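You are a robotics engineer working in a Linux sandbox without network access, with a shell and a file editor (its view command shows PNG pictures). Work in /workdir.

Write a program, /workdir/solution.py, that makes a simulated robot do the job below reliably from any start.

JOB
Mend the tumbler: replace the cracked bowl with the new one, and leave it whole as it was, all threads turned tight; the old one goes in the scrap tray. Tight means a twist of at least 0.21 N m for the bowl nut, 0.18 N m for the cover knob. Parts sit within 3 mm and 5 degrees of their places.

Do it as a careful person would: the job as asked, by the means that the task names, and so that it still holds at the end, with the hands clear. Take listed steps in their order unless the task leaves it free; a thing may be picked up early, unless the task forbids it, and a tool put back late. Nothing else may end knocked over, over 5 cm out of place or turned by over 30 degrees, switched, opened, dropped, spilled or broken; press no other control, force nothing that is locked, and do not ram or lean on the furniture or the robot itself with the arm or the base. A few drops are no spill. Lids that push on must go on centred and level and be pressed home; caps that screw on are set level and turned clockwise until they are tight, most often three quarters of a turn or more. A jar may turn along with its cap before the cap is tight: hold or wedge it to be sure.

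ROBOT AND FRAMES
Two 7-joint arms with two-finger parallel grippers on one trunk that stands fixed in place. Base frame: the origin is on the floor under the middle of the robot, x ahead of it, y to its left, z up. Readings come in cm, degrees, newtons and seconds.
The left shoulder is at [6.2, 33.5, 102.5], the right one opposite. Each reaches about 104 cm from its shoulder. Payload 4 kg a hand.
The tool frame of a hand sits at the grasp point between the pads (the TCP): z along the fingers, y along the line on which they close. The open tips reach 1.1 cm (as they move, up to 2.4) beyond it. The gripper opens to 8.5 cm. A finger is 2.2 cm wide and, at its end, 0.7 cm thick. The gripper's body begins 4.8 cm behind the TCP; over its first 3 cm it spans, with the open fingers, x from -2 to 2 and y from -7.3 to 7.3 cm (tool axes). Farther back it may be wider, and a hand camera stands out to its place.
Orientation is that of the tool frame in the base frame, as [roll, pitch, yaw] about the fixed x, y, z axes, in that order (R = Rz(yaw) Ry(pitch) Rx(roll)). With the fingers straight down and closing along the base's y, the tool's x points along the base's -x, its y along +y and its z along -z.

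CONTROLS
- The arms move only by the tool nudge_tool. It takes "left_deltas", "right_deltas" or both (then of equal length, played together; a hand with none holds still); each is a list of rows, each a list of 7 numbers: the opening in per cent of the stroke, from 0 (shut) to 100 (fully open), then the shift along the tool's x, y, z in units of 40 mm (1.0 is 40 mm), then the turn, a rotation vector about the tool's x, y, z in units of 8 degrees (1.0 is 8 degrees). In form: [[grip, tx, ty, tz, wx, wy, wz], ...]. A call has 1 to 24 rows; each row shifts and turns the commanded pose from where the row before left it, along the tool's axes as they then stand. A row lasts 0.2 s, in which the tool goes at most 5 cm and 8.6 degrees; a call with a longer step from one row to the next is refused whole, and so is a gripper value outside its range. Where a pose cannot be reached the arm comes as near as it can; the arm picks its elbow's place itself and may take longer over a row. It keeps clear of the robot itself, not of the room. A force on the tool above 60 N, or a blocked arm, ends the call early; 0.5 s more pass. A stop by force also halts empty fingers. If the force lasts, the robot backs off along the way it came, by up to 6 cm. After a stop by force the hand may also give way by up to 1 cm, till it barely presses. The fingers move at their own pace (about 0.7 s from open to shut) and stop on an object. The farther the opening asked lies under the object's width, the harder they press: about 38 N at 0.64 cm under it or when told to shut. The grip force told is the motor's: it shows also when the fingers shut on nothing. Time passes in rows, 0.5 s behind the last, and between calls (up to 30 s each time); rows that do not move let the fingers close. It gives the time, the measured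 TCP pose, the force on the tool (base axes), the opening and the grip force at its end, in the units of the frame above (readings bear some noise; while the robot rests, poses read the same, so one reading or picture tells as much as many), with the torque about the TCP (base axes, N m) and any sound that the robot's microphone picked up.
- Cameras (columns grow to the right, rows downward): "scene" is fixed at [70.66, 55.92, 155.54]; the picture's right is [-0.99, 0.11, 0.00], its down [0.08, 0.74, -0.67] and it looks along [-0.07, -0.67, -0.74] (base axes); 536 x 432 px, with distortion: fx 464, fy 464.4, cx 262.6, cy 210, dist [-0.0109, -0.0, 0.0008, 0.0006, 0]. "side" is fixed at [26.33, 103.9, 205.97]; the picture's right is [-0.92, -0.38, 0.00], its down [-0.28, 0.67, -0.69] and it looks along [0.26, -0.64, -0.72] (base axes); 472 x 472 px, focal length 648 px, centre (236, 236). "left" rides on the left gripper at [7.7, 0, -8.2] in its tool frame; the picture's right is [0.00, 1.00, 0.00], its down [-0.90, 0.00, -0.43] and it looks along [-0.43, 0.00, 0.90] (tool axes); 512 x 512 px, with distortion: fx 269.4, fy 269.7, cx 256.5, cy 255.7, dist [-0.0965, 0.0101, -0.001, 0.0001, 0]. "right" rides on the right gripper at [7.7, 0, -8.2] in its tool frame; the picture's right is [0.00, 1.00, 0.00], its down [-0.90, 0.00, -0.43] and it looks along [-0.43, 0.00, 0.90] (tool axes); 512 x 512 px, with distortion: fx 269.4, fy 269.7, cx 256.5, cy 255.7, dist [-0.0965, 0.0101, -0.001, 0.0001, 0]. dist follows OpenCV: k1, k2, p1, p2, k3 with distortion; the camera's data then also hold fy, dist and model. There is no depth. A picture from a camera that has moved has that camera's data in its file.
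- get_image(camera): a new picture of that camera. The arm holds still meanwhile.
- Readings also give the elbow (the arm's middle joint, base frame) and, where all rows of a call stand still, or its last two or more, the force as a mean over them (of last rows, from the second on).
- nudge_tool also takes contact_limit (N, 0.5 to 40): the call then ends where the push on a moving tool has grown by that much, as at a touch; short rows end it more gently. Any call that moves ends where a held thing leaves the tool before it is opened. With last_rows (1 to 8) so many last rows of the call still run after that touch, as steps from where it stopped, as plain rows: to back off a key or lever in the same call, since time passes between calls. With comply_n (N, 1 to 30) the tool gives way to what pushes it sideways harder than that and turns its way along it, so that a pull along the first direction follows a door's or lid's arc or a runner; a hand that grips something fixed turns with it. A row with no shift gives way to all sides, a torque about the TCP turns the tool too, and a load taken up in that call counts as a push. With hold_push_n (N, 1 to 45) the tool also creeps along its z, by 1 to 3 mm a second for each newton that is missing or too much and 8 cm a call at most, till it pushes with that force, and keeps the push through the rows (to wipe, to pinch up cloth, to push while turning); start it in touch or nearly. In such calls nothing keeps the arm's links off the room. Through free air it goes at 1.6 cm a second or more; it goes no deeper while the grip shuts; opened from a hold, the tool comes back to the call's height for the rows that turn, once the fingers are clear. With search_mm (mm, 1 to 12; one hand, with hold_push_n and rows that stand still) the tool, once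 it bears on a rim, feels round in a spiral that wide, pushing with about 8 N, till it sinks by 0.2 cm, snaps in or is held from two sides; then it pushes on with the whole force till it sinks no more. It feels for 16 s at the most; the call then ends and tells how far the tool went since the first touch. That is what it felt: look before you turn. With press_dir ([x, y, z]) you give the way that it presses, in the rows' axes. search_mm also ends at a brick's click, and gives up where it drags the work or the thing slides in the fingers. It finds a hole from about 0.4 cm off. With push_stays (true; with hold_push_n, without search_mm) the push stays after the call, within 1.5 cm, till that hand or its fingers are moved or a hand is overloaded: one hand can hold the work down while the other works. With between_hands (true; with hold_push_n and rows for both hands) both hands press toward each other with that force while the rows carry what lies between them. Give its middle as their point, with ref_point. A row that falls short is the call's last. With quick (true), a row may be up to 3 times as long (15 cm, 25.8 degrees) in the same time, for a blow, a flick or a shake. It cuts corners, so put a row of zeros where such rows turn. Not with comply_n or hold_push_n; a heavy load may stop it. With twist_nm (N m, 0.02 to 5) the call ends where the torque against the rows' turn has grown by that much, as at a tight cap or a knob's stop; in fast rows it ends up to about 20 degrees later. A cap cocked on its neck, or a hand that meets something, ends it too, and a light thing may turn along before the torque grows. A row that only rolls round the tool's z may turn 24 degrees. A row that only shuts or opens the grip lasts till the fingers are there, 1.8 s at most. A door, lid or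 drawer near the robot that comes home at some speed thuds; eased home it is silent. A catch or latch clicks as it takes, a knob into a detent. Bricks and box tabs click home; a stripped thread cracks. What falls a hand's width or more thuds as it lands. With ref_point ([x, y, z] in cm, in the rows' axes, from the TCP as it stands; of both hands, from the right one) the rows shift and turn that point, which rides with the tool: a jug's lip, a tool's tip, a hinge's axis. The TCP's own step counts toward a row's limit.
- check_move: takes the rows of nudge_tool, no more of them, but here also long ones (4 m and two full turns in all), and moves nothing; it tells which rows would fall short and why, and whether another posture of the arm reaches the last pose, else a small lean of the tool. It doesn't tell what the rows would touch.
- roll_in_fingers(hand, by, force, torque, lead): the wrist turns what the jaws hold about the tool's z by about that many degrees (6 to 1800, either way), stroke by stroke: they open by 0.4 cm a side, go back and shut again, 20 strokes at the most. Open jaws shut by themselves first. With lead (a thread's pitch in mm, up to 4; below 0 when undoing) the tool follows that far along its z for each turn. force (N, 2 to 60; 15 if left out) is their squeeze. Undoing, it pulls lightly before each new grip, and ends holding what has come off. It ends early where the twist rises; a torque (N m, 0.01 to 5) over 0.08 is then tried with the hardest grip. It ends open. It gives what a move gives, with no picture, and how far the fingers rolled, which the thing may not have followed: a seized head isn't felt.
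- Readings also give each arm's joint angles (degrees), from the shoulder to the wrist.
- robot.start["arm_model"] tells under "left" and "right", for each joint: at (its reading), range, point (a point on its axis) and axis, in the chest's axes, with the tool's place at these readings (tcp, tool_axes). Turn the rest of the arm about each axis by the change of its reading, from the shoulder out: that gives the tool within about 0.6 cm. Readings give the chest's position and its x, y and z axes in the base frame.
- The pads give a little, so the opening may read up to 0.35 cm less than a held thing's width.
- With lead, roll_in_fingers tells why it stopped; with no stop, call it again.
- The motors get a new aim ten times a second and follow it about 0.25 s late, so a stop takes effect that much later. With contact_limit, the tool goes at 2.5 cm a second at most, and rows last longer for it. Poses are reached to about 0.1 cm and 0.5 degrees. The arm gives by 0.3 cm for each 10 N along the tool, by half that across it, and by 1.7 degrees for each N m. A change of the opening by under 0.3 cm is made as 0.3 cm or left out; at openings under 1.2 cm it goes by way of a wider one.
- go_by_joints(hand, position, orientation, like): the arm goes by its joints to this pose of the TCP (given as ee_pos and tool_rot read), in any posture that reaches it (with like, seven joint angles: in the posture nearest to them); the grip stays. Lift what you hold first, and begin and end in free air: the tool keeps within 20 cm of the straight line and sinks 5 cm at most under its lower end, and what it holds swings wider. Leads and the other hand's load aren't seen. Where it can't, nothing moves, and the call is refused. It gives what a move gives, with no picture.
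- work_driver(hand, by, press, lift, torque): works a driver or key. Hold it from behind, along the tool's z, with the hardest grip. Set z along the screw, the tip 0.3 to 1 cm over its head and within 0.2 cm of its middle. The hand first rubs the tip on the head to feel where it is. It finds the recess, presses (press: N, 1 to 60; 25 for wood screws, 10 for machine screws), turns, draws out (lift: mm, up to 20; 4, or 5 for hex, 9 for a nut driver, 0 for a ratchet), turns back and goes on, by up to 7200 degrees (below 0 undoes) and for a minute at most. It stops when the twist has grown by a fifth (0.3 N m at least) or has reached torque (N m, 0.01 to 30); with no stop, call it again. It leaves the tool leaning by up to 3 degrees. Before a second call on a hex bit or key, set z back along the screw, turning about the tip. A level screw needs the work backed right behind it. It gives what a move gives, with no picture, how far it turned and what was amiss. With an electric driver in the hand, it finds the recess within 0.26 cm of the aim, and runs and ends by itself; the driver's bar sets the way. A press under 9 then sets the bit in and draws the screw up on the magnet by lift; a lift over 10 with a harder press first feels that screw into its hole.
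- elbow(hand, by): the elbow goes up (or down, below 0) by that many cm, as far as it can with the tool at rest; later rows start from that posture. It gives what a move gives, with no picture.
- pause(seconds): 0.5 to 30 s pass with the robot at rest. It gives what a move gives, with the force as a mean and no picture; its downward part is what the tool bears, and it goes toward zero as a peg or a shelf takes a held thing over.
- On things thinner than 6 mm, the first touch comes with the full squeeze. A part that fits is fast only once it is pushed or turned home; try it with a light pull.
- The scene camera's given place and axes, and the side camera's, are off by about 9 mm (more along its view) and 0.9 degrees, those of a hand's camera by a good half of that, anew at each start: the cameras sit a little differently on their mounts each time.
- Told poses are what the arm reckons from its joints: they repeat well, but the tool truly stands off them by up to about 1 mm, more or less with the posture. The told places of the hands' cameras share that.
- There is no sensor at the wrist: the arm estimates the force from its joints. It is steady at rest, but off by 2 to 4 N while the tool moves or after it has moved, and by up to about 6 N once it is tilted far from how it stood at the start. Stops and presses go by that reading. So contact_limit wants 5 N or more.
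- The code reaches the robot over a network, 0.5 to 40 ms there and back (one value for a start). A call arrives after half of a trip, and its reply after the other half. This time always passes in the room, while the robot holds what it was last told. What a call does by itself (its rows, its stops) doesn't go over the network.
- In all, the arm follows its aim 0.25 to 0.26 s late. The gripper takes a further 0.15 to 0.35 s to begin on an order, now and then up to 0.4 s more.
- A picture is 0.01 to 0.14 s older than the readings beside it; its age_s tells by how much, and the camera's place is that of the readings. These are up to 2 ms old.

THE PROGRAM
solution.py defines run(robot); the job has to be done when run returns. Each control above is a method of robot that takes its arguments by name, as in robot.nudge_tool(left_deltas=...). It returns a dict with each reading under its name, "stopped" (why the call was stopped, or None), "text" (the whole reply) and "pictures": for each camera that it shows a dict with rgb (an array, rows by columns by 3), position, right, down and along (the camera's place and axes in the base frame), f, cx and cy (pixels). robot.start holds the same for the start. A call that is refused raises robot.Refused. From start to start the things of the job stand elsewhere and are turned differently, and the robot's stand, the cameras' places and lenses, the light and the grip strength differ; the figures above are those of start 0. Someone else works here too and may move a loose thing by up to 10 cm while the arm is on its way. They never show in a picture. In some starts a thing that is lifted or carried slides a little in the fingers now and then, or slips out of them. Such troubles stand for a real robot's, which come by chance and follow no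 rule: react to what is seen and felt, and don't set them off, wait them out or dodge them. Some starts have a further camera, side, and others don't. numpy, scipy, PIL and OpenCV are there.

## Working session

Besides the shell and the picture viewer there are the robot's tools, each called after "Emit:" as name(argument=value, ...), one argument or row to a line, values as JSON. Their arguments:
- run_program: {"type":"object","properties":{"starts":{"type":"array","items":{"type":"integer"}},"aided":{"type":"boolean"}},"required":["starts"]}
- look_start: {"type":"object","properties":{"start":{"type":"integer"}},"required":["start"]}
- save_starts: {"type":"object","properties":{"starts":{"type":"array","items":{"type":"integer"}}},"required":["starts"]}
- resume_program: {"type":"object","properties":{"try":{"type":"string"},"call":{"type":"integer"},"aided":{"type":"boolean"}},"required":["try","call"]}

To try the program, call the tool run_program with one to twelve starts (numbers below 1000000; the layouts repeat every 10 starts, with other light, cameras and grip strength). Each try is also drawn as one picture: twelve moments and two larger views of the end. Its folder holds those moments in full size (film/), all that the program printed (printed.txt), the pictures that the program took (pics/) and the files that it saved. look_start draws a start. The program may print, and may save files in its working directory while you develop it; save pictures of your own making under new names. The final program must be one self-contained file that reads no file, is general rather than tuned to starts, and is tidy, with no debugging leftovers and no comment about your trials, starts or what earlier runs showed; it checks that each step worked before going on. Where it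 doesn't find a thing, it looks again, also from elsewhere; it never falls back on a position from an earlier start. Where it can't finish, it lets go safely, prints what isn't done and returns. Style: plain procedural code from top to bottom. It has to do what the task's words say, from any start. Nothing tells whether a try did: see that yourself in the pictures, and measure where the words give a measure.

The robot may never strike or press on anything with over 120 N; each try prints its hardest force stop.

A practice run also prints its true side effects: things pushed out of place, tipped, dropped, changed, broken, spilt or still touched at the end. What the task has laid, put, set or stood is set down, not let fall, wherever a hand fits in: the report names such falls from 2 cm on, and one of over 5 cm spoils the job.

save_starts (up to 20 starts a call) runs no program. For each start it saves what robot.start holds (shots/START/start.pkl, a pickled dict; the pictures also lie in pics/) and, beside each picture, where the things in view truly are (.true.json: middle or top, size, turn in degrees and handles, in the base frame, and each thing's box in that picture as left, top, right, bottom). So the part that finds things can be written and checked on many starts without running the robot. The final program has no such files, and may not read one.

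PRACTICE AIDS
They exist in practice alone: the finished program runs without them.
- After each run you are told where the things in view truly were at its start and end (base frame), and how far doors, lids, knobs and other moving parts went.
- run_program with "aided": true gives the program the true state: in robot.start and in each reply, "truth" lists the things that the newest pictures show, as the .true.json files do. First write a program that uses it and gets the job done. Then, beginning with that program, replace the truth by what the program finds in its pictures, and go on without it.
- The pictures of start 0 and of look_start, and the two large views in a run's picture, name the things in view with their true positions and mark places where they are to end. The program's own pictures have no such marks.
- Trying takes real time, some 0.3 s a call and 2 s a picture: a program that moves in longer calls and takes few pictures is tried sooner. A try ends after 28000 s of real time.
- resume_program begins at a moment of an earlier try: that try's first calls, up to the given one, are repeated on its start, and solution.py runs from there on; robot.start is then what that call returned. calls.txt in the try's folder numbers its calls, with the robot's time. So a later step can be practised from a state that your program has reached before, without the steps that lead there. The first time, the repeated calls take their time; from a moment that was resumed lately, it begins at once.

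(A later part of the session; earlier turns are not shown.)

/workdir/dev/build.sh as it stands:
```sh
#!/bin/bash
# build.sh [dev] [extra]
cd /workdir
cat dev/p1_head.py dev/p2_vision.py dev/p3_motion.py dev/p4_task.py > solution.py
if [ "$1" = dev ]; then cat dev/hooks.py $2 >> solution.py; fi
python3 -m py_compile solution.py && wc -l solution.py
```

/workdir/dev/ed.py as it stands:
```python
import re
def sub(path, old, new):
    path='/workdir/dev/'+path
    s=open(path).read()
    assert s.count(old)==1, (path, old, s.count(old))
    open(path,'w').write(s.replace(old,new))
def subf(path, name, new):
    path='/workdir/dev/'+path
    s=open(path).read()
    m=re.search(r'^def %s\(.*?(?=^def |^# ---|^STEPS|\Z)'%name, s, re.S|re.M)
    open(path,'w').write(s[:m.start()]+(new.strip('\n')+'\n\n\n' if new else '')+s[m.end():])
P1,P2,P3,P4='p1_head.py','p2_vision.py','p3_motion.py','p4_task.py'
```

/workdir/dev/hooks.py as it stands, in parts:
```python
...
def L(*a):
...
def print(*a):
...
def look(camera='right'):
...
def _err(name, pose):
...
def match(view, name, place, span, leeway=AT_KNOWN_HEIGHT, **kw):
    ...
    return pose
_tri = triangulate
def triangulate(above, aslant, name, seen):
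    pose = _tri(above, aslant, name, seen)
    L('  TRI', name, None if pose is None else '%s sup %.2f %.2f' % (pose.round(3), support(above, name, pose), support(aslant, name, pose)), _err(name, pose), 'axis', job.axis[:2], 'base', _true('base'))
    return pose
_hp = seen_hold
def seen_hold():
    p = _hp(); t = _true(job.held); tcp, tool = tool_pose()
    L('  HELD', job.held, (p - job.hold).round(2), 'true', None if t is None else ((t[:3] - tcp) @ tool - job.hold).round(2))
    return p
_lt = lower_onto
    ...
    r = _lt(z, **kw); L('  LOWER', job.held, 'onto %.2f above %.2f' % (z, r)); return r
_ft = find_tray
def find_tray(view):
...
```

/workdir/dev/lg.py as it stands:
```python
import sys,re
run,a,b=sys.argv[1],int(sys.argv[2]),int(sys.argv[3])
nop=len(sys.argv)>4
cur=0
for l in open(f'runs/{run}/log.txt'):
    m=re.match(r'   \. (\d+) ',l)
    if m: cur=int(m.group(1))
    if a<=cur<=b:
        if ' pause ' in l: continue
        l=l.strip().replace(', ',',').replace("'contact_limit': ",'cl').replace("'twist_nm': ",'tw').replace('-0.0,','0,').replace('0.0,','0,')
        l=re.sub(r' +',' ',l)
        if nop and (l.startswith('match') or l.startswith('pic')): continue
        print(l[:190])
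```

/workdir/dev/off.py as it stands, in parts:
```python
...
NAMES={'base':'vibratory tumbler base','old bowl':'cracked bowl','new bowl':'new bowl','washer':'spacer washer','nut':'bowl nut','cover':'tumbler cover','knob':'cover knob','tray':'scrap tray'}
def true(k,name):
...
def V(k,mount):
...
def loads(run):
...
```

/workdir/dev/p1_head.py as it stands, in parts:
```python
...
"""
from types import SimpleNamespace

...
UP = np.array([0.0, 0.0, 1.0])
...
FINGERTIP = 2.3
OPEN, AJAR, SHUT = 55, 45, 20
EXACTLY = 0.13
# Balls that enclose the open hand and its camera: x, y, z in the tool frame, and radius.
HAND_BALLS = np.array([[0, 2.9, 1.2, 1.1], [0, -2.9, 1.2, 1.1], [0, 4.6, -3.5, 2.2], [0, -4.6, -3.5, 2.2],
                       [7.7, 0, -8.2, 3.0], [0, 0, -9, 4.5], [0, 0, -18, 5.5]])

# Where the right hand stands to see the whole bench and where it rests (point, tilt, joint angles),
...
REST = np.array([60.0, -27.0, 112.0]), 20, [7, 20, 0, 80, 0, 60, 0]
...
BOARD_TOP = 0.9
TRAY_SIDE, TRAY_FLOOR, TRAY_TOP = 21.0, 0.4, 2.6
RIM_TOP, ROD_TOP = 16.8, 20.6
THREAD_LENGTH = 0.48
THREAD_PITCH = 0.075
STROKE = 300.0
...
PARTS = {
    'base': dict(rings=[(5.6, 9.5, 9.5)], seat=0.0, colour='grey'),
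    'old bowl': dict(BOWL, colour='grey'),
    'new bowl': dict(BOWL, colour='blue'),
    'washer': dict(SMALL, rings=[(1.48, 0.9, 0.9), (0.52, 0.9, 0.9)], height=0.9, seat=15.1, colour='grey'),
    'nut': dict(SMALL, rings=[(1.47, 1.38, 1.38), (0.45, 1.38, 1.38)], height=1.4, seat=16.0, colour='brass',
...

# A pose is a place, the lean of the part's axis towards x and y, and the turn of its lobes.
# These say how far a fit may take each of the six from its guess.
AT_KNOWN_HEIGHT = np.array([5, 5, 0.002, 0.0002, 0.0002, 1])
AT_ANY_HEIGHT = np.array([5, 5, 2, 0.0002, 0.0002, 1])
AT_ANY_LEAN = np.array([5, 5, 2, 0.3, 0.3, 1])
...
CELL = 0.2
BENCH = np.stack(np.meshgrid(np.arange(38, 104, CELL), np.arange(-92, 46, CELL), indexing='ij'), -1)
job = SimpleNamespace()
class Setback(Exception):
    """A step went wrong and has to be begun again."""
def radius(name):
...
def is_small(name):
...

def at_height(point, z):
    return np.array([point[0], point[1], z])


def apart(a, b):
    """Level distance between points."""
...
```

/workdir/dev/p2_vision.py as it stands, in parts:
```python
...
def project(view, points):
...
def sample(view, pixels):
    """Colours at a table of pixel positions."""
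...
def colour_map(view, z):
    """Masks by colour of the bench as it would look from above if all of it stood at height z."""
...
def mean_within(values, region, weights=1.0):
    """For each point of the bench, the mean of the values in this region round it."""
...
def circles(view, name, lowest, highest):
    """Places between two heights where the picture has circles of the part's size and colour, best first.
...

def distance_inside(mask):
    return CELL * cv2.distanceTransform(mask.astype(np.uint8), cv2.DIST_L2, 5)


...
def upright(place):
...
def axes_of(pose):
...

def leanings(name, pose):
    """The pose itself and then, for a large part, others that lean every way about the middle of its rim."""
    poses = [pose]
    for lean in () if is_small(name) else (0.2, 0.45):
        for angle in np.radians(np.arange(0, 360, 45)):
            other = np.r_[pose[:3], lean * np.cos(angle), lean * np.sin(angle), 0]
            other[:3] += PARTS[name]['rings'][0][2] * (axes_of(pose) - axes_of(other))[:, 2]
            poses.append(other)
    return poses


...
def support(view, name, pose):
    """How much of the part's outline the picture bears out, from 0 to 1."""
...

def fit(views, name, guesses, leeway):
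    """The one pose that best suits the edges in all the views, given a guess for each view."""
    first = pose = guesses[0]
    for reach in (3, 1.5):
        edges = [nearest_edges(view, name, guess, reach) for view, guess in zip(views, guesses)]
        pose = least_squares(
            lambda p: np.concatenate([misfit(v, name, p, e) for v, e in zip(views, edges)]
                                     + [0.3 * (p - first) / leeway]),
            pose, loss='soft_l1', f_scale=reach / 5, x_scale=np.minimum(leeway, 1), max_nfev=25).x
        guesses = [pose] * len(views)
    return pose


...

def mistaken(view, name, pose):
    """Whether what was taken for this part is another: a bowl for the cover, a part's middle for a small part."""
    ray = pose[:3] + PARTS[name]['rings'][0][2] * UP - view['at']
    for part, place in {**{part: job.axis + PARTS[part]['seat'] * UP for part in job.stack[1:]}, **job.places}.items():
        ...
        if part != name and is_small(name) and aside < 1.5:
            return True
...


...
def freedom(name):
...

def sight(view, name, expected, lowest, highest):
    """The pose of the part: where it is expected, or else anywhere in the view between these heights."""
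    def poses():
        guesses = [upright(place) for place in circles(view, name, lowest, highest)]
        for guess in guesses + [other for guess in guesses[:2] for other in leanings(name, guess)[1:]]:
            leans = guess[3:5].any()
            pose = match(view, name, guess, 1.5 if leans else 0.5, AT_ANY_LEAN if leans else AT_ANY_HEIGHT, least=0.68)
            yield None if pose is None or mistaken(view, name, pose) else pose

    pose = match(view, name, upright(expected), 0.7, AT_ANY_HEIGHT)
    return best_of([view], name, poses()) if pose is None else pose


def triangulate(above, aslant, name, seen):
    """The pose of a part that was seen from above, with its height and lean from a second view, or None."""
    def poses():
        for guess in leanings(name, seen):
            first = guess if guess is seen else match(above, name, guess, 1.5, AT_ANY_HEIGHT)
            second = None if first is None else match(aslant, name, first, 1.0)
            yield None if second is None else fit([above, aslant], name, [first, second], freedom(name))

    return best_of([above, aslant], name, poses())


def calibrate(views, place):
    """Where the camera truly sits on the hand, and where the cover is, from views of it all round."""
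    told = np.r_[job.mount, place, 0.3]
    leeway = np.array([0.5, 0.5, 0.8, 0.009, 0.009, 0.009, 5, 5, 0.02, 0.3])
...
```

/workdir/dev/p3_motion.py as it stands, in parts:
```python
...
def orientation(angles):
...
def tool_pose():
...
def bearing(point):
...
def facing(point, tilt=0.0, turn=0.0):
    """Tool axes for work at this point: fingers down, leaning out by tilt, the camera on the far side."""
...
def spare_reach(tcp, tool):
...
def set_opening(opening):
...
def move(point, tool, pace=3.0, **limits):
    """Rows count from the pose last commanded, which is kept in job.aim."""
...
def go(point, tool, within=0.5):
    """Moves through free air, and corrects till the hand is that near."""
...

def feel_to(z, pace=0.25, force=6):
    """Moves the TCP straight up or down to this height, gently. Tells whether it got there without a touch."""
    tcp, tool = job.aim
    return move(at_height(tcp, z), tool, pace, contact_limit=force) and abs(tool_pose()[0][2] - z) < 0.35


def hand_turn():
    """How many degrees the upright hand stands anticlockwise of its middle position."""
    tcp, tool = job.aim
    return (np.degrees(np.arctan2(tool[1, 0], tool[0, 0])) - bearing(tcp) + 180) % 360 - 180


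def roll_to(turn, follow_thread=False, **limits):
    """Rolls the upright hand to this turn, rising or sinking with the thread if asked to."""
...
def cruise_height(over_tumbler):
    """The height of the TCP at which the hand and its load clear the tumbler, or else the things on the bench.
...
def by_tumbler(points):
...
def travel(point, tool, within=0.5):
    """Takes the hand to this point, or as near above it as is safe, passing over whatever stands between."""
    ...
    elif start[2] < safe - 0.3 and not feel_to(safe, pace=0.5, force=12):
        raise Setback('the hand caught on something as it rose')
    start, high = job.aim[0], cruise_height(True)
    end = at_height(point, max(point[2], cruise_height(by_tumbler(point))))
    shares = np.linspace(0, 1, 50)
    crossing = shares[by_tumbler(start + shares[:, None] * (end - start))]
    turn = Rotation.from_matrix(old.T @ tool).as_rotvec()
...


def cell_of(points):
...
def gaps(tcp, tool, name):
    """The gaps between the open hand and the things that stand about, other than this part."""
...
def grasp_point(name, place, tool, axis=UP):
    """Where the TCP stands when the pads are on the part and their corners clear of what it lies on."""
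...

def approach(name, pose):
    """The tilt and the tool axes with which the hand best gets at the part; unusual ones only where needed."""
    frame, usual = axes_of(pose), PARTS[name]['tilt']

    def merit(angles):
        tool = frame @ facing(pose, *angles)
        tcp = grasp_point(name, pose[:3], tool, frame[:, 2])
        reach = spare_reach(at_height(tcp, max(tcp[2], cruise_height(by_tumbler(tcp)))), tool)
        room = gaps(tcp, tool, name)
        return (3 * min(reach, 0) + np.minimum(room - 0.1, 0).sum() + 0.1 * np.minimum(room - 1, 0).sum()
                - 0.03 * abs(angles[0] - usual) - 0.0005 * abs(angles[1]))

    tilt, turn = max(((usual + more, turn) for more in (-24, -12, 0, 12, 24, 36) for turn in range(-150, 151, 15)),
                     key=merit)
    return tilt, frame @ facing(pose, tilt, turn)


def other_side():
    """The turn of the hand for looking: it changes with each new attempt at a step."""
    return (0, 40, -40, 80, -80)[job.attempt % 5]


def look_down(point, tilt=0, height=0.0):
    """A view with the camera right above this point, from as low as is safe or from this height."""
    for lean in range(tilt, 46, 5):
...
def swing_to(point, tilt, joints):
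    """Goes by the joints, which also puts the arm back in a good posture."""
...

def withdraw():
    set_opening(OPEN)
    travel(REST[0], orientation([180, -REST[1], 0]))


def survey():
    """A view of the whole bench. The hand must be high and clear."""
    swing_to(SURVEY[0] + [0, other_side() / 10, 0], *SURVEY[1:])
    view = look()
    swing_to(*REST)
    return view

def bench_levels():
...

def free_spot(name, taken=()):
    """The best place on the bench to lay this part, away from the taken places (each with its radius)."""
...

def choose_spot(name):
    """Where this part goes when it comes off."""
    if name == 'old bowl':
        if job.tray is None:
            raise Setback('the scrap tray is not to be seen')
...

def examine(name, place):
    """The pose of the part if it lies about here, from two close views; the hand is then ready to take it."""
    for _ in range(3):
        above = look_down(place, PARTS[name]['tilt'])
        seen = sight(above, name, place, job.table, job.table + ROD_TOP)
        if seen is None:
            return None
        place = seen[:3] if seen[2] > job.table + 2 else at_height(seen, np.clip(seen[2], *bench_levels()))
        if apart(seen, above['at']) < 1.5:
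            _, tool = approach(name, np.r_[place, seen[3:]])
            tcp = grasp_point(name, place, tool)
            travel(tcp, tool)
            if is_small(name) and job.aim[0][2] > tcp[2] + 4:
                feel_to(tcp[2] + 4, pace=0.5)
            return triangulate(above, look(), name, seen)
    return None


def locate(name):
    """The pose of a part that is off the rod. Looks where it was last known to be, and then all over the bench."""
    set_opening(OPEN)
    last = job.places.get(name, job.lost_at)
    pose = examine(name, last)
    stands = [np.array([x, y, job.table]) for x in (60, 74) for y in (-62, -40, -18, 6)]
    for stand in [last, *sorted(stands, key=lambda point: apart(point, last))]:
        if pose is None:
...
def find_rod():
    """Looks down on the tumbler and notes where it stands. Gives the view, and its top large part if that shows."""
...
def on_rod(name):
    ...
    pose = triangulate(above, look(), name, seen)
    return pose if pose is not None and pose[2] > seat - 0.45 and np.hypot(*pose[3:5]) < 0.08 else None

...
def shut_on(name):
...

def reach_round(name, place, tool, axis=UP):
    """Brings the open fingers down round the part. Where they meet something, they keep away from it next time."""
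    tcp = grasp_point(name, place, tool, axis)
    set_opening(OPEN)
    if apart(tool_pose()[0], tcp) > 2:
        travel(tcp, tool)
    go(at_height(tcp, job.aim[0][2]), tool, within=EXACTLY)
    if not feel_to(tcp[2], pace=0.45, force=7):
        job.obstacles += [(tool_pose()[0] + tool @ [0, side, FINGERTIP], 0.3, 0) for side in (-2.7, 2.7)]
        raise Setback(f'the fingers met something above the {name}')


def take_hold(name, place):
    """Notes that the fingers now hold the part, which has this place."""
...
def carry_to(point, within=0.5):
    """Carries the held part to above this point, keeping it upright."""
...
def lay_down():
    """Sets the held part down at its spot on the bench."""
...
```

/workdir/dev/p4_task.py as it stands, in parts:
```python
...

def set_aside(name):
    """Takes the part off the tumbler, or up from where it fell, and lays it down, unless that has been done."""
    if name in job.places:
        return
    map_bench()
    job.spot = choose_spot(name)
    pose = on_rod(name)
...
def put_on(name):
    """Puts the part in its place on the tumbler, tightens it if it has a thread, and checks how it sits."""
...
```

```bash
cd /workdir && grep -E "^##|DROP|TRI" runs/013_start36/log.txt | tail -22 | cut -c1-170; python3 - <<'E'
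exec(open('dev/off.py').read())
ks=loads('013_start36')
for i,k in ks.items():
    if 56<=i<=84: print(i,k['tag'][-28:],k['read']['right_ee_pos'],k['read']['right_tool_rot'],k['read']['right_joint angles'])
E
python3 dev/lg.py 013_start36 585 600 x | cut -c1-170 | head -24
```

```text
  TRI washer None true [ 66.9 -12.1  83.9] ttilt 6.0 axis [ 68.363 -15.901] base [ 68.3 -15.9  74.    0. ]
## [526] Setback: the washer is nowhere to be seen.
  TRI washer [ 68.288 -15.8    88.525   0.      0.      0.   ] sup 0.90 0.73 err [ 1.39 -3.7   4.63] ttilt 6.0 axis [ 68.363 -15.901] base [ 68.3 -15.9  74.    0. ]
  TRI washer None true [ 66.9 -12.1  83.9] ttilt 6.0 axis [ 68.363 -15.901] base [ 68.3 -15.9  74.    0. ]
  TRI washer None true [ 66.9 -12.1  83.9] ttilt 6.0 axis [ 68.363 -15.901] base [ 68.3 -15.9  74.    0. ]
  TRI washer None true [ 66.9 -12.1  83.9] ttilt 6.0 axis [ 68.363 -15.901] base [ 68.3 -15.9  74.    0. ]
  TRI washer None true [ 66.9 -12.1  83.9] ttilt 6.0 axis [ 68.363 -15.901] base [ 68.3 -15.9  74.    0. ]
## [570] Setback: the arm fell short of its aim.
  TRI washer [ 68.364 -15.935  88.55   -0.      0.      0.   ] sup 0.88 0.70 err [ 1.46 -3.84  4.65] ttilt 6.0 axis [ 68.363 -15.901] base [ 68.3 -15.9  74.    0. ]
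## [586] Setback: the arm fell short of its aim.
## [590] Setback: the arm fell short of its aim.
## [594] Setback: the arm fell short of its aim.
## [598] Setback: the arm fell short of its aim.
## [598] Not done: put on the washer; screw the nut tight; put on the cover; screw the knob tight; check that the cracked bowl is still in the tray.
## [602] Setback: the arm fell short of its aim.
## [606] Setback: the arm fell short of its aim.
## [610] Setback: the arm fell short of its aim.
## [614] Setback: the arm fell short of its aim.
## [618] Setback: the arm fell short of its aim.
## [622] Setback: the arm fell short of its aim.
## [626] Setback: the arm fell short of its aim.
## [630] Setback: the arm fell short of its aim.
56 locate/examine/look_down [61.05, -53.84, 86.03] [-179.9, -24.8, 21.9] [-41.9, 41.0, -17.8, 91.9, -14.1, 33.8, 62.6]
57 pick_up/locate/examine [63.39, -51.96, 86.03] [179.8, -24.9, -18.1] [-11.0, 36.7, 11.3, 98.6, -18.9, 21.2, 16.7]
58 onto_rod/seen_hold/seen_hold [63.39, -51.96, 80.67] [179.8, -24.9, -18.0] [-13.6, 42.2, 7.2, 100.5, -20.2, 13.4, 18.6]
59 on_rod/find_rod/look_down [64.51, -22.75, 98.05] [-179.6, 0.1, 55.6] [8.9, 42.7, -1.8, 55.5, 1.1, 82.3, 45.2]
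60 persist/put_on/on_rod [68.28, -15.98, 98.0] [-179.6, 0.3, 55.6] [14.7, 52.6, -1.4, 35.7, 1.0, 92.1, 40.0]
61 put_on/find_rod/look_down [61.03, -18.68, 98.06] [-179.8, 0.3, 15.7] [17.2, 38.5, 5.9, 63.3, -3.9, 78.6, 3.8]
62 locate/examine/look_down [50.82, 9.11, 85.93] [-179.6, 0.3, 44.1] [42.7, 51.0, -0.5, 61.7, 0.0, 67.6, 1.1]
63 pick_up/locate/examine [56.24, 14.88, 80.73] [-179.7, 0.4, 44.1] [43.4, 67.6, 0.0, 34.9, -0.4, 77.8, 0.8]
64 onto_rod/seen_hold/seen_hold [56.24, 14.98, 76.53] [179.9, 0.1, 44.1] [43.7, 70.0, 0.2, 37.4, -0.1, 72.8, 0.5]
65 set_aside/map_bench/survey [41.99, -22.98, 124.06] [179.8, -40.1, -0.1] [-6.2, -18.4, -22.2, 97.1, 5.1, 61.6, -18.4]
66 on_rod/find_rod/look_down [64.53, -22.67, 99.16] [179.8, -0.1, 56.0] [5.8, 42.4, -9.5, 54.6, 6.5, 83.3, 42.3]
67 put_on/set_aside/on_rod [68.25, -15.86, 99.05] [179.9, 0.0, 55.8] [13.0, 52.4, -8.6, 34.9, 6.9, 93.0, 37.9]
68 locate/examine/look_down [64.38, -22.71, 99.11] [179.8, -0.2, 55.8] [5.7, 42.1, -9.5, 55.2, 6.4, 82.9, 42.2]
69 locate/examine/look_down [63.49, -19.25, 99.1] [179.9, -0.2, 59.2] [8.8, 42.0, -10.4, 55.6, 7.0, 82.7, 41.8]
70 pick_up/locate/examine [66.34, -11.88, 92.08] [179.7, 24.1, 154.0] [17.8, 42.7, -19.8, 75.0, 40.8, 56.7, 102.1]
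71 pick_up/locate/look_down [60.1, -19.18, 99.89] [-180.0, -24.6, 57.9] [-10.3, 27.7, -20.9, 86.5, -11.8, 52.0, 56.8]
72 locate/examine/look_down [63.51, -19.23, 98.96] [-179.9, 0.2, 59.5] [9.0, 42.4, -10.2, 55.0, 7.0, 83.3, 42.1]
73 pick_up/locate/examine [66.52, -12.1, 91.71] [-179.8, 23.8, 154.8] [17.5, 43.1, -19.8, 74.8, 40.7, 56.6, 103.2]
74 pick_up/locate/look_down [65.46, -20.93, 99.99] [179.8, -24.8, 54.2] [-9.6, 33.2, -19.4, 76.9, -9.6, 55.0, 53.3]
75 locate/examine/look_down [63.48, -19.08, 98.99] [179.9, -0.1, 59.3] [9.0, 42.1, -10.5, 55.5, 7.1, 82.8, 41.7]
76 pick_up/locate/examine [66.43, -11.7, 92.08] [179.9, 24.1, 154.1] [17.9, 42.9, -19.8, 74.5, 40.8, 57.1, 102.3]
77 pick_up/locate/look_down [51.76, -21.31, 99.9] [180.0, -24.9, 58.3] [-16.3, 17.2, -21.9, 102.4, -18.5, 48.1, 65.1]
78 locate/examine/look_down [63.38, -19.31, 98.96] [-179.7, -0.2, 59.5] [9.1, 41.9, -9.1, 55.8, 5.7, 82.7, 42.8]
79 pick_up/locate/examine [66.46, -11.91, 92.02] [-179.9, 24.1, 154.8] [18.3, 42.6, -18.7, 74.9, 40.0, 56.4, 103.5]
80 pick_up/locate/look_down [66.67, 2.7, 100.03] [-179.8, -24.9, 72.4] [13.6, 47.7, -22.4, 50.5, -1.6, 66.4, 46.4]
81 pick_up/locate/look_down [53.12, 2.78, 100.07] [179.7, -25.1, 80.3] [10.2, 32.7, -28.2, 80.0, -4.3, 53.2, 50.2]
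82 pick_up/locate/look_down [64.48, -42.25, 100.1] [-179.8, -24.8, 33.7] [-28.6, 31.0, -15.6, 79.6, -13.4, 54.8, 56.3]
83 pick_up/locate/look_down [50.35, -42.09, 100.07] [-179.9, -25.1, 32.1] [-41.2, 14.2, -18.8, 105.7, -21.7, 48.3, 68.4]
84 locate/examine/look_down [63.79, -18.66, 99.29] [180.0, -0.2, 59.4] [6.9, 43.2, -16.3, 53.8, 11.1, 84.1, 39.3]
. 585 n x2 g55 [-0.62,-0.48,0.23,2.53,-0.87,11.13] t1219 p[65.89,-11.23,98.98] r[-177.7,22.9,166.5] F[1.5,1.4,0.3] T-0.24 w4.72
AIM off [-0.5 0.66 -0.07] False
. 586 n x2 g55 [-0.64,-0.48,0.22,2.53,-0.87,11.13] t1219 p[65.89,-11.23,98.99] r[-177.7,22.9,166.5] F[1.4,1.3,0.2] T-0.23 w4.72
AIM off [-0.5 0.66 -0.06] False
## [586] Setback: the arm fell short of its aim.
. 587 n x21 g55 [-11.65,-0.89,-12.94,3.86,10.59,167.0] t1220 p[65.89,-11.23,98.99] r[-177.7,22.9,166.5] F[1.5,1.3,0.2] T-0.24 w4.72
AIM off [ 5.89 15.77 -13.01] False
. 588 n x21 g55 [-11.65,-0.89,-12.94,3.86,10.59,167.0] t1221 p[65.89,-11.24,98.99] r[-177.7,22.9,166.5] F[1.5,1.4,0.3] T-0.25 w4.72
AIM off [ 5.89 15.76 -13.01] False
. 589 n x21 g55 [-11.64,-0.89,-12.94,3.86,10.59,167.0] t1222 p[65.89,-11.23,98.99] r[-177.7,22.9,166.5] F[1.6,1.2,0.3] T-0.22 w4.72
AIM off [ 5.89 15.77 -13.01] False
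. 590 n x21 g55 [-11.65,-0.89,-12.94,3.86,10.59,167.0] t1222 p[65.89,-11.23,98.98] r[-177.7,22.9,166.5] F[1.6,1.5,0.4] T-0.25 w4.72
AIM off [ 5.89 15.77 -13.02] False
## [590] Setback: the arm fell short of its aim.
. 591 n x21 g55 [-11.65,-0.89,-12.95,3.86,10.59,167.0] t1223 p[65.89,-11.24,98.99] r[-177.7,22.9,166.5] F[1.6,1.4,0.3] T-0.23 w4.72
AIM off [ 5.89 15.76 -13.01] False
. 592 n x21 g55 [-11.64,-0.89,-12.94,3.86,10.59,167.0] t1224 p[65.89,-11.23,98.99] r[-177.7,22.9,166.5] F[1.5,1.3,0.3] T-0.24 w4.72
AIM off [ 5.89 15.77 -13.01] False
. 593 n x21 g55 [-11.65,-0.89,-12.94,3.86,10.59,167.0] t1224 p[65.89,-11.23,98.98] r[-177.7,22.9,166.5] F[1.3,1.3,0.5] T-0.23 w4.72
AIM off [ 5.89 15.77 -13.02] False
. 594 n x21 g55 [-11.65,-0.89,-12.95,3.86,10.59,167.0] t1225 p[65.89,-11.24,98.99] r[-177.7,22.9,166.5] F[1.4,1.3,0.4] T-0.23 w4.72
AIM off [ 5.89 15.76 -13.01] False
## [594] Setback: the arm fell short of its aim.
. 595 n x21 g55 [-11.64,-0.89,-12.94,3.86,10.59,167.0] t1226 p[65.89,-11.23,98.99] r[-177.7,22.9,166.5] F[1.6,1.4,0.4] T-0.24 w4.72
```

```bash
cd /workdir && python3 dev/lg.py 013_start36 574 584 x | cut -c1-170 | head -24; python3 -c "
exec(open('dev/kin.py').read().split('if __name')[0])
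print([j['range'] for j in J])
exec(open('dev/off.py').read())
ks=loads('013_start36')
for i in sorted(ks)[-7:]:
    k=ks[i]; print(i,k['tag'][-28:],k['read']['right_ee_pos'],k['read']['right_tool_rot'],k['read']['right_joint angles'])
"; tail -5 runs/013_start36/calls.txt; grep -v "^\[" runs/013_start36/printed.txt | head -5 | cut -c1-300
```

```text
. 574 go_by_joints t1201 p[60.09,-27.04,111.95] r[179.9,-20.1,0.0] F[1.0,-0.2,0.6] T-0.02 w4.72
TRAY [72.6 9.4 74.347] err [-0.3 -0.9 -0.05]
. 575 n x9 g55 [-7.1,-16.42,12.8,-11.17,-18.0,63.49] t1204 p[64.31,-9.09,99.09] r[179.9,-0.1,-64.1] F[0.9,0.8,-0.3] T-0.08 w4.72
. 577 n x3 g55 [7.78,-0.65,0,0,0,-0.0] t1206 p[68.2,-15.74,99.07] r[-180,0,-64.0] F[0.2,1.4,0.3] T-0.13 w4.72
AIM off [-0.16 0.16 0.02] False
TRI washer [ 68.364 -15.935 88.55 -0. 0. 0. ] sup 0.88 0.70 err [ 1.46 -3.84 4.65] ttilt 6.0 axis [ 68.363 -15.901] base [ 68.3 -15.9 74. 0. ]
. 579 n x3 g55 [-7.79,0.73,0,0,0,0.0] t1208 p[64.22,-9.19,99.05] r[-180,0,-64.0] F[0.4,1.3,0.1] T-0.07 w4.72
. 581 n x2 g55 [-3.92,-0.01,0,0,0,-3.56] t1212 p[62.45,-5.63,99.06] r[180,0,-60.5] F[1.0,1.0,1.5] T-0.06 w4.72
. 583 n x19 g55 [1.98,-5.15,0.8,30.24,-9.54,142.27] t1217 p[65.99,-11.29,99.06] r[-177.7,22.9,166.5] F[2.8,-0.1,0.5] T-0.2 w4.72
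AIM off [-0.4 0.6 0.01] False
. 584 n x2 g55 [-0.51,-0.45,0.25,2.53,-0.87,11.13] t1218 p[65.9,-11.24,99.0] r[-177.7,22.9,166.5] F[1.5,1.3,0.3] T-0.23 w4.72
AIM off [-0.49 0.65 -0.05] False
[[-175.0, 175.0], [-126.0, 126.0], [-175.0, 175.0], [2.0, 145.0], [-175.0, 175.0], [-117.0, 117.0], [-175.0, 175.0]]
122 locate/examine/look_down [68.8, -19.84, 99.0] [-179.8, -0.1, 99.2] [8.2, 52.0, -12.1, 36.2, 9.4, 92.6, 83.9]
123 pick_up/locate/examine [66.49, -11.84, 92.08] [-180.0, 23.6, 154.3] [20.8, 42.2, -13.7, 74.2, 35.3, 55.5, 106.2]
124 set_aside/map_bench/survey [42.01, -35.08, 123.99] [179.8, -40.0, 0.3] [4.6, -20.8, 6.5, 100.1, 0.9, 60.6, 2.4]
125 on_rod/find_rod/look_down [64.31, -9.09, 99.09] [179.9, -0.1, -64.1] [26.1, 48.7, 11.7, 42.0, -8.7, 90.0, -82.4]
126 put_on/set_aside/on_rod [68.2, -15.74, 99.07] [-180.0, 0.0, -64.0] [18.6, 51.9, 11.6, 35.3, -9.1, 93.3, -76.0]
127 locate/examine/look_down [64.22, -9.19, 99.05] [-180.0, 0.0, -64.0] [26.0, 48.4, 11.6, 42.6, -8.7, 89.6, -82.2]
128 locate/examine/look_down [62.45, -5.63, 99.06] [180.0, 0.0, -60.5] [29.5, 48.0, 11.0, 43.3, -8.1, 89.2, -82.5]
626 1248.0 s nudge_tool
627 1248.8 s nudge_tool
628 1249.5 s nudge_tool
629 1250.2 s nudge_tool
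630 1250.9 s nudge_tool
```

```bash
cd /workdir && cat > dev/e8.py <<'E'
exec(open('/workdir/dev/ed.py').read())
sub(P1,'''# Balls that enclose the open hand and its camera: x, y, z in the tool frame, and radius.
HAND_BALLS = np.array([[0, 2.9, 1.2, 1.1], [0, -2.9, 1.2, 1.1], [0, 4.6, -3.5, 2.2], [0, -4.6, -3.5, 2.2],
                       [7.7, 0, -8.2, 3.0], [0, 0, -9, 4.5], [0, 0, -18, 5.5]])
''','''# Balls that enclose the open hand, its camera and the camera's sight of the fingertips:
# x, y, z in the tool frame, and radius.
HAND_BALLS = np.array([[0, 2.9, 1.2, 1.1], [0, -2.9, 1.2, 1.1], [0, 4.6, -3.5, 2.2], [0, -4.6, -3.5, 2.2],
                       [0, 0, -9, 4.5], [0, 0, -18, 5.5], [0, 0, -27, 5.5],
                       [7.7, 0, -8.2, 3.0], [3.6, 0, -4.6, 1.3]])
# The tilts of the hand that takes a part to tip it over, that lays it down tipped, and that reaches into a bowl.
TIP_FROM, TIP_TO, BOWL_TILT = -12, 65, 18
''')
sub(P1,'''RIM_TOP, ROD_TOP = 16.8, 20.6
''','''RIM_TOP, ROD_TOP = 16.8, 20.6
CARD_BEHIND = 19.0
''')
sub(P1,'''def at_height(''','''def whereabouts():
    """The places of all the parts whose places are known."""
    return {**{name: job.axis + PARTS[name]['seat'] * UP for name in job.stack[1:]}, **job.places}


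def bowl_round(place):
    """The name of the bowl that this place lies in, or None."""
    return next((name for name, bowl in whereabouts().items()
                 if 'bowl' in name and 2 < apart(place, bowl) < 6 and abs(place[2] - bowl[2] - 1) < 2.5), None)


def at_height(''')

sub(P2,'''def distance_inside(mask):''','''def bars(view, name):
    """Poses of a small part that may lie on its side: short bars of its colour with green all round."""
    colours = colour_map(view, job.table + 2)
    own = colours[PARTS[name]['colour']]
    steps = CELL * np.arange(-16, 17)
    out = np.hypot(steps[:, None], steps)
    surround = (out > 2.3) & (out < 3.2)
    score = mean_within(own, out < 1.6) - 2 * mean_within(own, surround)
    score *= mean_within(colours['green'], surround) > 0.55
    while score.max() > 0.24:
        cell = np.unravel_index(np.argmax(score), score.shape)
        points = BENCH[own & (apart(BENCH, BENCH[cell]) < 2.1)]
        across = np.linalg.eigh(np.cov(points.T))[1][:, 0]
        yield np.r_[points.mean(0), job.table + BOARD_TOP * (job.board[cell] > -1.5), np.pi / 2 * across, 0]
        score[apart(BENCH, BENCH[cell]) < 3] = 0


def distance_inside(mask):''')
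subf(P2,'leanings','''
def lean_of(pose):
    return np.degrees(np.hypot(*pose[3:5]))
''')
sub(P2,'''def fit(views, name, guesses, leeway):
    """The one pose that best suits the edges in all the views, given a guess for each view."""
    first = pose = guesses[0]
    for reach in (3, 1.5):''','''def fit(views, name, guesses, leeway, reaches=(3, 1.5)):
    """The one pose that best suits the edges in all the views, given a guess for each view."""
    first = pose = guesses[0]
    for reach in reaches:''')
sub(P2,"pose, loss='soft_l1', f_scale=reach / 5,","pose, loss='cauchy', f_scale=reach / 4,")
subf(P2,'mistaken','''
def leanings(view, name, pose):
    """For a large part, the poses that the view suggests if it may lean far from this one, whichever way."""
    for lean in () if is_small(name) else ([0, 0], [0.45, 0], [-0.45, 0], [0, 0.45], [0, -0.45]):
        guess = np.r_[pose[:3], pose[3:5] + lean, 0]
        guess[:3] += PARTS[name]['rings'][0][2] * (axes_of(pose) - axes_of(guess))[:, 2]
        yield fit([view], name, [guess], AT_ANY_LEAN, reaches=(30, 20, 10, 5, 3, 1.5))


def mistaken(view, name, pose):
    """Whether what was taken for this part is something else.

    That may be a picture on the instruction card, a bowl for the cover, or another part's middle for a small part.
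    """
    if pose[0] > job.axis[0] + CARD_BEHIND:
        return True
    ray = pose[:3] + PARTS[name]['rings'][0][2] * UP - view['at']
    for part, place in whereabouts().items():
        middle = place + PARTS[part]['rings'][-1][2] * UP
        aside = np.linalg.norm(np.cross(middle - view['at'], ray / np.linalg.norm(ray)))
        if part != name and is_small(name) and aside < 1.5:
            return True
        if name == 'cover' and part == 'old bowl' and aside < 4:
            return match(view, part, upright(place), 1.0, AT_ANY_HEIGHT, least=0.69) is not None
    return False
''')
subf(P2,'best_of','''
def best_of(views, name, poses, least):
    """Of these poses, the first that the views bear out clearly, or else the best that they bear out enough."""
    found = None
    for pose in poses:
        borne = 0 if pose is None else min(support(view, name, pose) for view in views)
        if borne > least:
            least, found = borne, pose
        if borne > 0.88:
            break
    return found
''')
subf(P2,'sight','''
def sight(view, name, expected, lowest, highest):
    """The pose of the part: where it is expected, or else anywhere in the view between these heights."""
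    def poses():
        guesses = [upright(place) for place in circles(view, name, lowest, highest)]
        for guess in guesses:
            yield match(view, name, guess, 0.5, AT_ANY_HEIGHT, least=0.68)
        for guess in guesses[:4] if lowest < highest else []:
            yield from leanings(view, name, guess)

    def credible(pose):
        return pose is not None and lowest - 2 < pose[2] < highest + 2 and not mistaken(view, name, pose)

    pose = match(view, name, upright(expected), 0.7, AT_ANY_HEIGHT)
    if pose is None:
        pose = best_of([view], name, filter(credible, poses()), least=0.68)
    if pose is None and is_small(name):
        pose = next(filter(credible, bars(view, name)), None)
    return pose


def shows_hole(view, pose):
    """Whether the knob, seen from above, has its dark hole uppermost."""
    spokes = np.array([[np.cos(angle), np.sin(angle), 0] for angle in np.arange(12) * np.pi / 6])
    middle, rim = (np.median(sample(view, project(view, pose[:3] + 1.8 * UP + size * spokes)[None])) for size in (0.12, 0.5))
    return middle < 0.6 * rim
''')
subf(P2,'triangulate','''
def triangulate(above, aslant, name, seen):
    """The pose of a part that was seen from above, with its height and lean from a second view, or None."""
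    def confirmed(first):
        second = match(aslant, name, first, 1.0)
        return None if second is None else fit([above, aslant], name, [first, second], freedom(name))

    return best_of([above, aslant], name, map(confirmed, chain([seen], leanings(above, name, seen))), least=0.5)
''')
sub(P1,'from types import','from itertools import chain\nfrom types import')

sub(P3,'''def feel_to(z, pace=0.25, force=6):
    """Moves the TCP straight up or down to this height, gently. Tells whether it got there without a touch."""
    tcp, tool = job.aim
    return move(at_height(tcp, z), tool, pace, contact_limit=force) and abs(tool_pose()[0][2] - z) < 0.35


def hand_turn():
    """How many degrees the upright hand stands anticlockwise of its middle position."""
    tcp, tool = job.aim
    return (np.degrees(np.arctan2(tool[1, 0], tool[0, 0])) - bearing(tcp) + 180) % 360 - 180
''','''def along(point, axis, z):
    """The point at this height on the line through a point along an axis."""
    return point + axis * (z - point[2]) / axis[2]


def feel_to(z, pace=0.25, force=6, axis=UP):
    """Moves the TCP gently up or down to this height. Tells whether it got there without a touch."""
    tcp, tool = job.aim
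    return move(along(tcp, axis, z), tool, pace, contact_limit=force) and abs(tool_pose()[0][2] - z) < 0.35


def turn_towards(direction, point):
    """How many degrees this direction lies anticlockwise of the one from the shoulder to the point."""
    return (np.degrees(np.arctan2(direction[1], direction[0])) - bearing(point) + 180) % 360 - 180


def hand_turn():
    """How many degrees the hand stands anticlockwise of its middle position."""
    tcp, tool = job.aim
    return turn_towards(tool[:, 0], tcp)
''')
sub(P3,'''        raise Setback('the hand caught on something as it rose')
''','''        raise Setback('the hand caught on something as it rose')
    if abs(turn_towards(tool[:, 0], point) - hand_turn()) > 155:
        roll_to(0)
        old = job.aim[1]
''')
subf(P3,'approach','''
def approach(name, pose):
    """The tilt and the tool axes with which the hand best gets at the part; unusual ones only where needed."""
    frame, usual, turns = axes_of(pose), PARTS[name]['tilt'], range(-135, 136, 15)
    if is_small(name) and bowl_round(pose):
        turn = turn_towards(pose[:3] - whereabouts()[bowl_round(pose)], pose)
        return BOWL_TILT, facing(pose, BOWL_TILT, np.clip(turn, -160, 160))
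    if lean_of(pose) > 80:
        frame, usual = np.eye(3), TIP_FROM
        if lean_of(pose) < 100:
            turns = [(turn_towards(pose[3:5], pose) + 90) % 180 - 90]

    def merit(angles):
        tool = frame @ facing(pose, *angles)
        tcp = grasp_point(name, pose[:3], tool, frame[:, 2])
        reach = spare_reach(at_height(tcp, max(tcp[2], cruise_height(by_tumbler(tcp)))), tool)
        room = gaps(tcp, tool, name)
        return (3 * min(reach, 0) + np.minimum(room - 0.1, 0).sum() + 0.1 * np.minimum(room - 1, 0).sum()
                - 0.03 * abs(angles[0] - usual) - 0.0005 * abs(angles[1]))

    tilt, turn = max(((PARTS[name]['tilt'] + more, turn) for more in (-24, -12, 0, 12, 24, 36) for turn in turns),
                     key=merit)
    return tilt, frame @ facing(pose, tilt, turn)
''')
subf(P3,'withdraw','''
def withdraw():
    """Takes the empty hand up and back to where it rests; by the joints, if the arm is cramped."""
    set_opening(OPEN)
    try:
        travel(REST[0], orientation([180, -REST[1], 0]))
    except Setback:
        if tool_pose()[0][2] < cruise_height(by_tumbler(tool_pose()[0])) - 1:
            raise
        swing_to(*REST)
''')
subf(P3,'free_spot','''
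def free_spot(name, taken=(), tilts=None):
    """The best place on the bench to lay this part, away from the taken places (each with its radius).

    The hand has room there at each of these tilts.
    """
    size = radius(name)
    taken = [*taken, *(obstacle[:2] for obstacle in job.obstacles),
             *((place, radius(other)) for other, place in job.places.items() if other != name)]
    level = np.maximum(job.board - min(size, 3.0) - 1, -job.board - size - 0.5)
    best, spot = -np.inf, None
    for cell in map(tuple, 5 * np.argwhere(np.minimum(job.room - size, level)[::5, ::5] > 0)):
        place = at_height(BENCH[cell], job.table + BOARD_TOP * (job.board[cell] > 0))
        tools = [facing(place, tilt) for tilt in tilts or [PARTS[name]['tilt']]]
        tcp = grasp_point(name, place, tools[0])
        reach = spare_reach(tcp + 10 * UP, tools[0])
        if reach < 0:
            continue
        margin = min(job.room[cell] - size, level[cell], apart(place, job.axis) - 17,
                     job.room[cell_of(tcp + tools[0] @ job.mount[:3])] - 2,
                     *(gaps(grasp_point(name, place, tool), tool, name).min() for tool in tools),
                     *(apart(place, other) - max(size, 4) - other_size for other, other_size in taken))
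        merit = (min(margin, 1.5) + 0.3 * min(margin, 3) + 0.08 * min(reach, 11) + 0.15 * min(job.room[cell], 9)
                 + 0.5 * (job.board[cell] > 0) - 0.015 * apart(place, job.axis))
        if margin > 0 and merit > best:
            best, spot = merit, place
    if spot is None:
        raise Setback(f'there is no room to lay the {name} down')
    return spot
''')
sub(P3,'''    """Where this part goes when it comes off."""
    if name == 'old bowl':
''','''    """Where this part goes when it comes off. While a part is missing, the old bowl may hold it and stays near."""
    if name == 'old bowl' and {'nut', 'washer'} <= whereabouts().keys():
''')
subf(P3,'examine','''
def examine(name, place):
    """The pose of the part if it lies about here, from close views; the hand is then ready to take it."""
    for _ in range(3):
        above = look_down(place, PARTS[name]['tilt'])
        seen = sight(above, name, place, job.table, job.table + ROD_TOP)
        if seen is None:
            return None
        place = seen[:3] if seen[2] > job.table + 2 else at_height(seen, np.clip(seen[2], *bench_levels()))
        if apart(seen, above['at']) < 1.5:
            break
    else:
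        return None
    if lean_of(seen) > 80:
        return seen
    upside_down = name == 'knob' and shows_hole(above, seen)
    if not (is_small(name) and bowl_round(seen)):
        _, tool = approach(name, np.r_[place, seen[3:]])
        tcp = grasp_point(name, place, tool, axes_of(seen)[:, 2])
        travel(tcp, tool)
        if is_small(name) and job.aim[0][2] > tcp[2] + 4:
            feel_to(tcp[2] + 4, pace=0.5)
        seen = triangulate(above, look(), name, seen)
    return np.r_[seen[:3] + 0.25 * UP, np.pi, 0, 0] if upside_down and seen is not None else seen
''')
sub(P3,"pose[2] > seat - 0.45 and np.hypot(*pose[3:5]) < 0.08","pose[2] > seat - 0.3 and lean_of(pose) < 4.5")
subf(P3,'reach_round','''
def reach_round(name, place, tool, axis=UP):
    """Brings the open fingers down round the part. Where they meet something, they keep away from it next time."""
    tcp = grasp_point(name, place, tool, axis)
    if apart(tool_pose()[0], tcp) > 2 or Rotation.from_matrix(tool.T @ job.aim[1]).magnitude() > 0.3:
        travel(tcp, tool)
    set_opening(AJAR if is_small(name) and bowl_round(place) else OPEN)
    go(along(tcp, axis, job.aim[0][2]), tool, within=EXACTLY)
    feel_to(tcp[2], pace=0.45, force=7, axis=axis)
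    if tool_pose()[0][2] > tcp[2] + 0.4:
        job.obstacles += [(tool_pose()[0] + tool @ [0, side, FINGERTIP], 0.3, 0) for side in (-2.7, 2.7)]
        raise Setback(f'the fingers met something above the {name}')
''')
subf(P4,'pick_up','''
def tip_over(name, pose):
    """Takes a small part that lies on its side or upside down, and lays it down nearly a quarter turn further on."""
    job.spot = free_spot(name, tilts=[TIP_FROM, TIP_TO])
    tilt, tool = approach(name, pose)
    reach_round(name, pose[:3], tool)
    shut_on(name)
    take_hold(name, pose[:3])
    job.tilt = max(tilt, TIP_FROM)
    carry_to(job.spot)
    job.tilt = min(tilt + TIP_TO - TIP_FROM, TIP_TO)
    job.hold = -grasp_point(name, np.zeros(3), facing(job.spot, job.tilt)) @ facing(job.spot, job.tilt)
    lay_down()


def pick_up(name):
    """Finds the part where it lies and takes it into the hand. Tells whether it is held as usual."""
    pose = locate(name)
    bowl = bowl_round(pose) if is_small(name) else None
    if bowl in job.stack:
        for part in job.stack[:0:-1]:
            set_aside(part)
        job.lost_at = job.places[bowl]
        raise Setback(f'the {name} lay in the {bowl}, which had to come off the rod')
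    for _ in range(4):
        if lean_of(pose) > 80:
            tip_over(name, pose)
            pose = locate(name)
    if lean_of(pose) > 80:
        raise Setback(f'the {name} does not come to lie the right way up')
    level = min(bench_levels(), key=lambda z: abs(z - pose[2]))
    lies_flat = abs(pose[2] - level) < 0.25 and lean_of(pose) < 2
    if lies_flat:
        pose = upright(at_height(pose, level))
    job.tilt, tool = approach(name, pose)
    reach_round(name, pose[:3], tool, axes_of(pose)[:, 2])
    shut_on(name)
    take_hold(name, pose[:3])
    if lean_of(pose) > 3:
        carry_to(pose[:3])
    return lies_flat and job.tilt == PARTS[name]['tilt']
''')
sub(P4,'''    set_aside(name)
    find_rod()
''','''    set_aside(name)
    for part in ASSEMBLY[:ASSEMBLY.index(name)]:
        if part not in job.stack:
            put_on(part)
    find_rod()
''')
sub(P1,'''
# A pose is a place,''','''ASSEMBLY = ['new bowl', 'washer', 'nut', 'cover', 'knob']

# A pose is a place,''')
sub('hooks.py','''def reach_round_''' if False else '''_ft = find_tray''','''_sg = sight
def sight(view, name, *a):
    pose = _sg(view, name, *a)
    L('  SIGHT', name, 'pic', view.get('id'), None if pose is None else '%s sup %.2f' % (pose.round(2), support(view, name, pose)), _err(name, pose)); return pose
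_ft = find_tray''')
sub('lg.py',"l.startswith('match') or","l.startswith('match') or l.startswith('AIM') or")
E
python3 dev/e8.py && dev/build.sh dev && python3 dev/names.py
cat > dev/t16.py <<'E'
exec(open('dev/off.py').read())
ks=loads('013_start37')
job.axis=np.array([61.49,-4.34,73.94]); job.stack=['base','old bowl','washer','nut']; job.places={}
for i in range(14,26):
    k=ks[i]; v=V(k,k['mount']); t0=time.time()
    p=sight(v,'cover',np.array([65.3,-14.7,74]),74,94.6)
    print(i,k['tag'][-18:],'%.1f'%(time.time()-t0),None if p is None else (p.round(2),round(support(v,'cover',p),2)))
ks=loads('013_start38')
for i in (9,15,18,43,17,21,24):
    k=ks[i]; v=V(k,k['mount']); p=match(v,'knob',upright(true(k,'knob')),0.7,AT_ANY_HEIGHT)
    spokes = np.array([[np.cos(angle), np.sin(angle), 0] for angle in np.arange(12) * np.pi / 6])
    print(i,p.round(2),support(v,'knob',p).round(2),shows_hole(v,p),[np.median(sample(v, project(v, p[:3] + 1.8 * UP + size * spokes)[None])).round(1) for size in (0.12, 0.5)])
E
python3 dev/t16.py
```

```text
1325 solution.py
undefined set()
unused [] []
14 e/map_bench/survey 3.5 (array([63.04, -8.66, 90.63,  0.24, -0.6 ,  0.  ]), np.float64(1.0))
15 find_rod/look_down 9.0 None
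16 /examine/look_down 5.4 (array([63.23, -8.58, 90.41,  0.25, -0.6 ,  0.  ]), np.float64(1.0))
17 /examine/look_down 6.8 (array([63.19, -8.58, 90.4 ,  0.25, -0.6 ,  0.  ]), np.float64(1.0))
18 p/locate/look_down 4.2 (array([63.17, -8.56, 90.42,  0.24, -0.6 ,  0.  ]), np.float64(1.0))
19 p/locate/look_down 4.9 (array([63.16, -8.53, 90.42,  0.24, -0.6 ,  0.  ]), np.float64(1.0))
20 p/locate/look_down 11.0 (array([62.98, -8.01, 90.77,  0.09, -0.23,  0.  ]), np.float64(0.86))
21 /examine/look_down 10.6 (array([63.22, -8.56, 90.43,  0.25, -0.59,  0.  ]), np.float64(1.0))
22 p/locate/look_down 14.8 None
23 p/locate/look_down 13.5 None
24 p/locate/look_down 12.2 (array([67.47,  3.52, 75.05,  0.16,  0.  ,  0.  ]), np.float64(0.7))
25 /examine/look_down 13.2 None
9 [ 69.48 -13.23  93.53  -0.     0.     0.17] 1.0 False [np.float32(17.9), np.float32(18.1)]
15 [ 64.19 -35.23  74.71   0.     0.     5.05] 0.93 True [np.float32(0.3), np.float32(28.5)]
18 [ 64.2  -35.28  74.73  -0.     0.     5.07] 0.96 True [np.float32(0.5), np.float32(37.4)]
43 [ 64.19 -35.24  74.73  -0.    -0.     5.06] 0.94 True [np.float32(0.9), np.float32(42.7)]
17 [ 64.21 -35.31  74.79  -0.    -0.     5.02] 0.8 True [np.float32(9.7), np.float32(35.8)]
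21 [ 64.21 -35.27  74.73  -0.    -0.     5.06] 0.94 True [np.float32(0.9), np.float32(41.3)]
24 [ 64.2  -35.28  74.73  -0.    -0.     5.04] 0.96 True [np.float32(1.5), np.float32(40.3)]
```

```bash
cd /workdir && cat > dev/t18.py <<'E'
exec(open('dev/off.py').read())
import collections
errs=collections.defaultdict(list); ratios=[]
for run in sys.argv[1:]:
    ks=loads(run)
    for i,k in ks.items():
        if not (k['tag'].endswith('/examine') or k['tag'].endswith('/on_rod')) or i-1 not in ks: continue
        name=k['step'].split(' ',1)[1]
        t=true(k,name) if any(x['name']==NAMES[name] for x in k['truth']) else None
        if t is None: continue
        a,b=V(ks[i-1],k['mount']),V(k,k['mount'])
        if apart(t,a['at'])>2: continue
        seen=match(a,name,upright(t+[0.2,-0.1,0]),0.7,AT_ANY_HEIGHT)
        p=None if seen is None else triangulate(a,b,name,seen)
        if p is None: print(run,i,name,'NONE',t,seen is None); continue
        errs[name].append(np.r_[p[:3]-t,lean_of(p),min(support(v,name,p) for v in (a,b))])
        if name=='knob':
            spokes = np.array([[np.cos(angle), np.sin(angle), 0] for angle in np.arange(12) * np.pi / 6])
            m=[np.median(sample(a, project(a, p[:3] + 1.8 * UP + size * spokes)[None])) for size in (0.12, 0.5)]
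            ratios.append('%.0f/%.0f'%tuple(m))
for n,e in errs.items():
    e=np.array(e); print(n,len(e),'mean',e.mean(0).round(2),'max',np.abs(e).max(0).round(2),'minsup',e[:,4].min().round(2))
print(ratios,time.process_time())
E
python3 dev/t18.py 012_start22 012_start33 012_start35 011_start24 & python3 dev/t18.py 013_start39 011_start27 011_start31 011_start30 > /tmp/o2; wait; cat /tmp/o2
```

```text
knob 9 mean [0.01 0.02 0.02 0.   0.87] max [0.05 0.05 0.08 0.   0.92] minsup 0.81
cover 11 mean [0.02 0.01 0.1  0.41 0.95] max [0.05 0.06 0.16 1.33 1.  ] minsup 0.87
nut 10 mean [0.03 0.02 0.01 0.   0.84] max [0.06 0.06 0.13 0.   0.9 ] minsup 0.75
washer 10 mean [ 0.   -0.   -0.03  0.    0.88] max [0.05 0.04 0.12 0.   1.  ] minsup 0.8
old bowl 11 mean [-0.01  0.14  0.36  2.18  0.92] max [ 0.09  0.63  1.77 10.03  0.96] minsup 0.86
new bowl 6 mean [-0.01  0.03  0.03  0.55  0.92] max [0.09 0.11 0.06 0.76 0.94] minsup 0.9
['33/33', '34/35', '22/23', '24/24', '40/40', '19/18', '15/16', '42/41', '14/14'] 32.752137295
knob 6 mean [ 0.01 -0.03 -0.12  0.    0.9 ] max [0.06 0.08 0.32 0.   0.94] minsup 0.84
cover 6 mean [ 0.02 -0.02  0.08  0.55  0.97] max [0.06 0.08 0.11 0.94 1.  ] minsup 0.91
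nut 8 mean [ 0.02 -0.03 -0.02  0.    0.94] max [0.06 0.09 0.05 0.   1.  ] minsup 0.76
washer 6 mean [ 0.01 -0.04 -0.04  0.    0.89] max [0.08 0.08 0.16 0.   0.98] minsup 0.78
old bowl 4 mean [-0.   -0.01  0.01  0.75  0.92] max [0.05 0.11 0.06 1.03 0.96] minsup 0.88
new bowl 4 mean [ 0.01 -0.02 -0.    0.51  0.93] max [0.05 0.07 0.04 0.67 0.94] minsup 0.91
['21/22', '4/69', '2/68', '64/65', '68/67', '23/24'] 14.936923406
```

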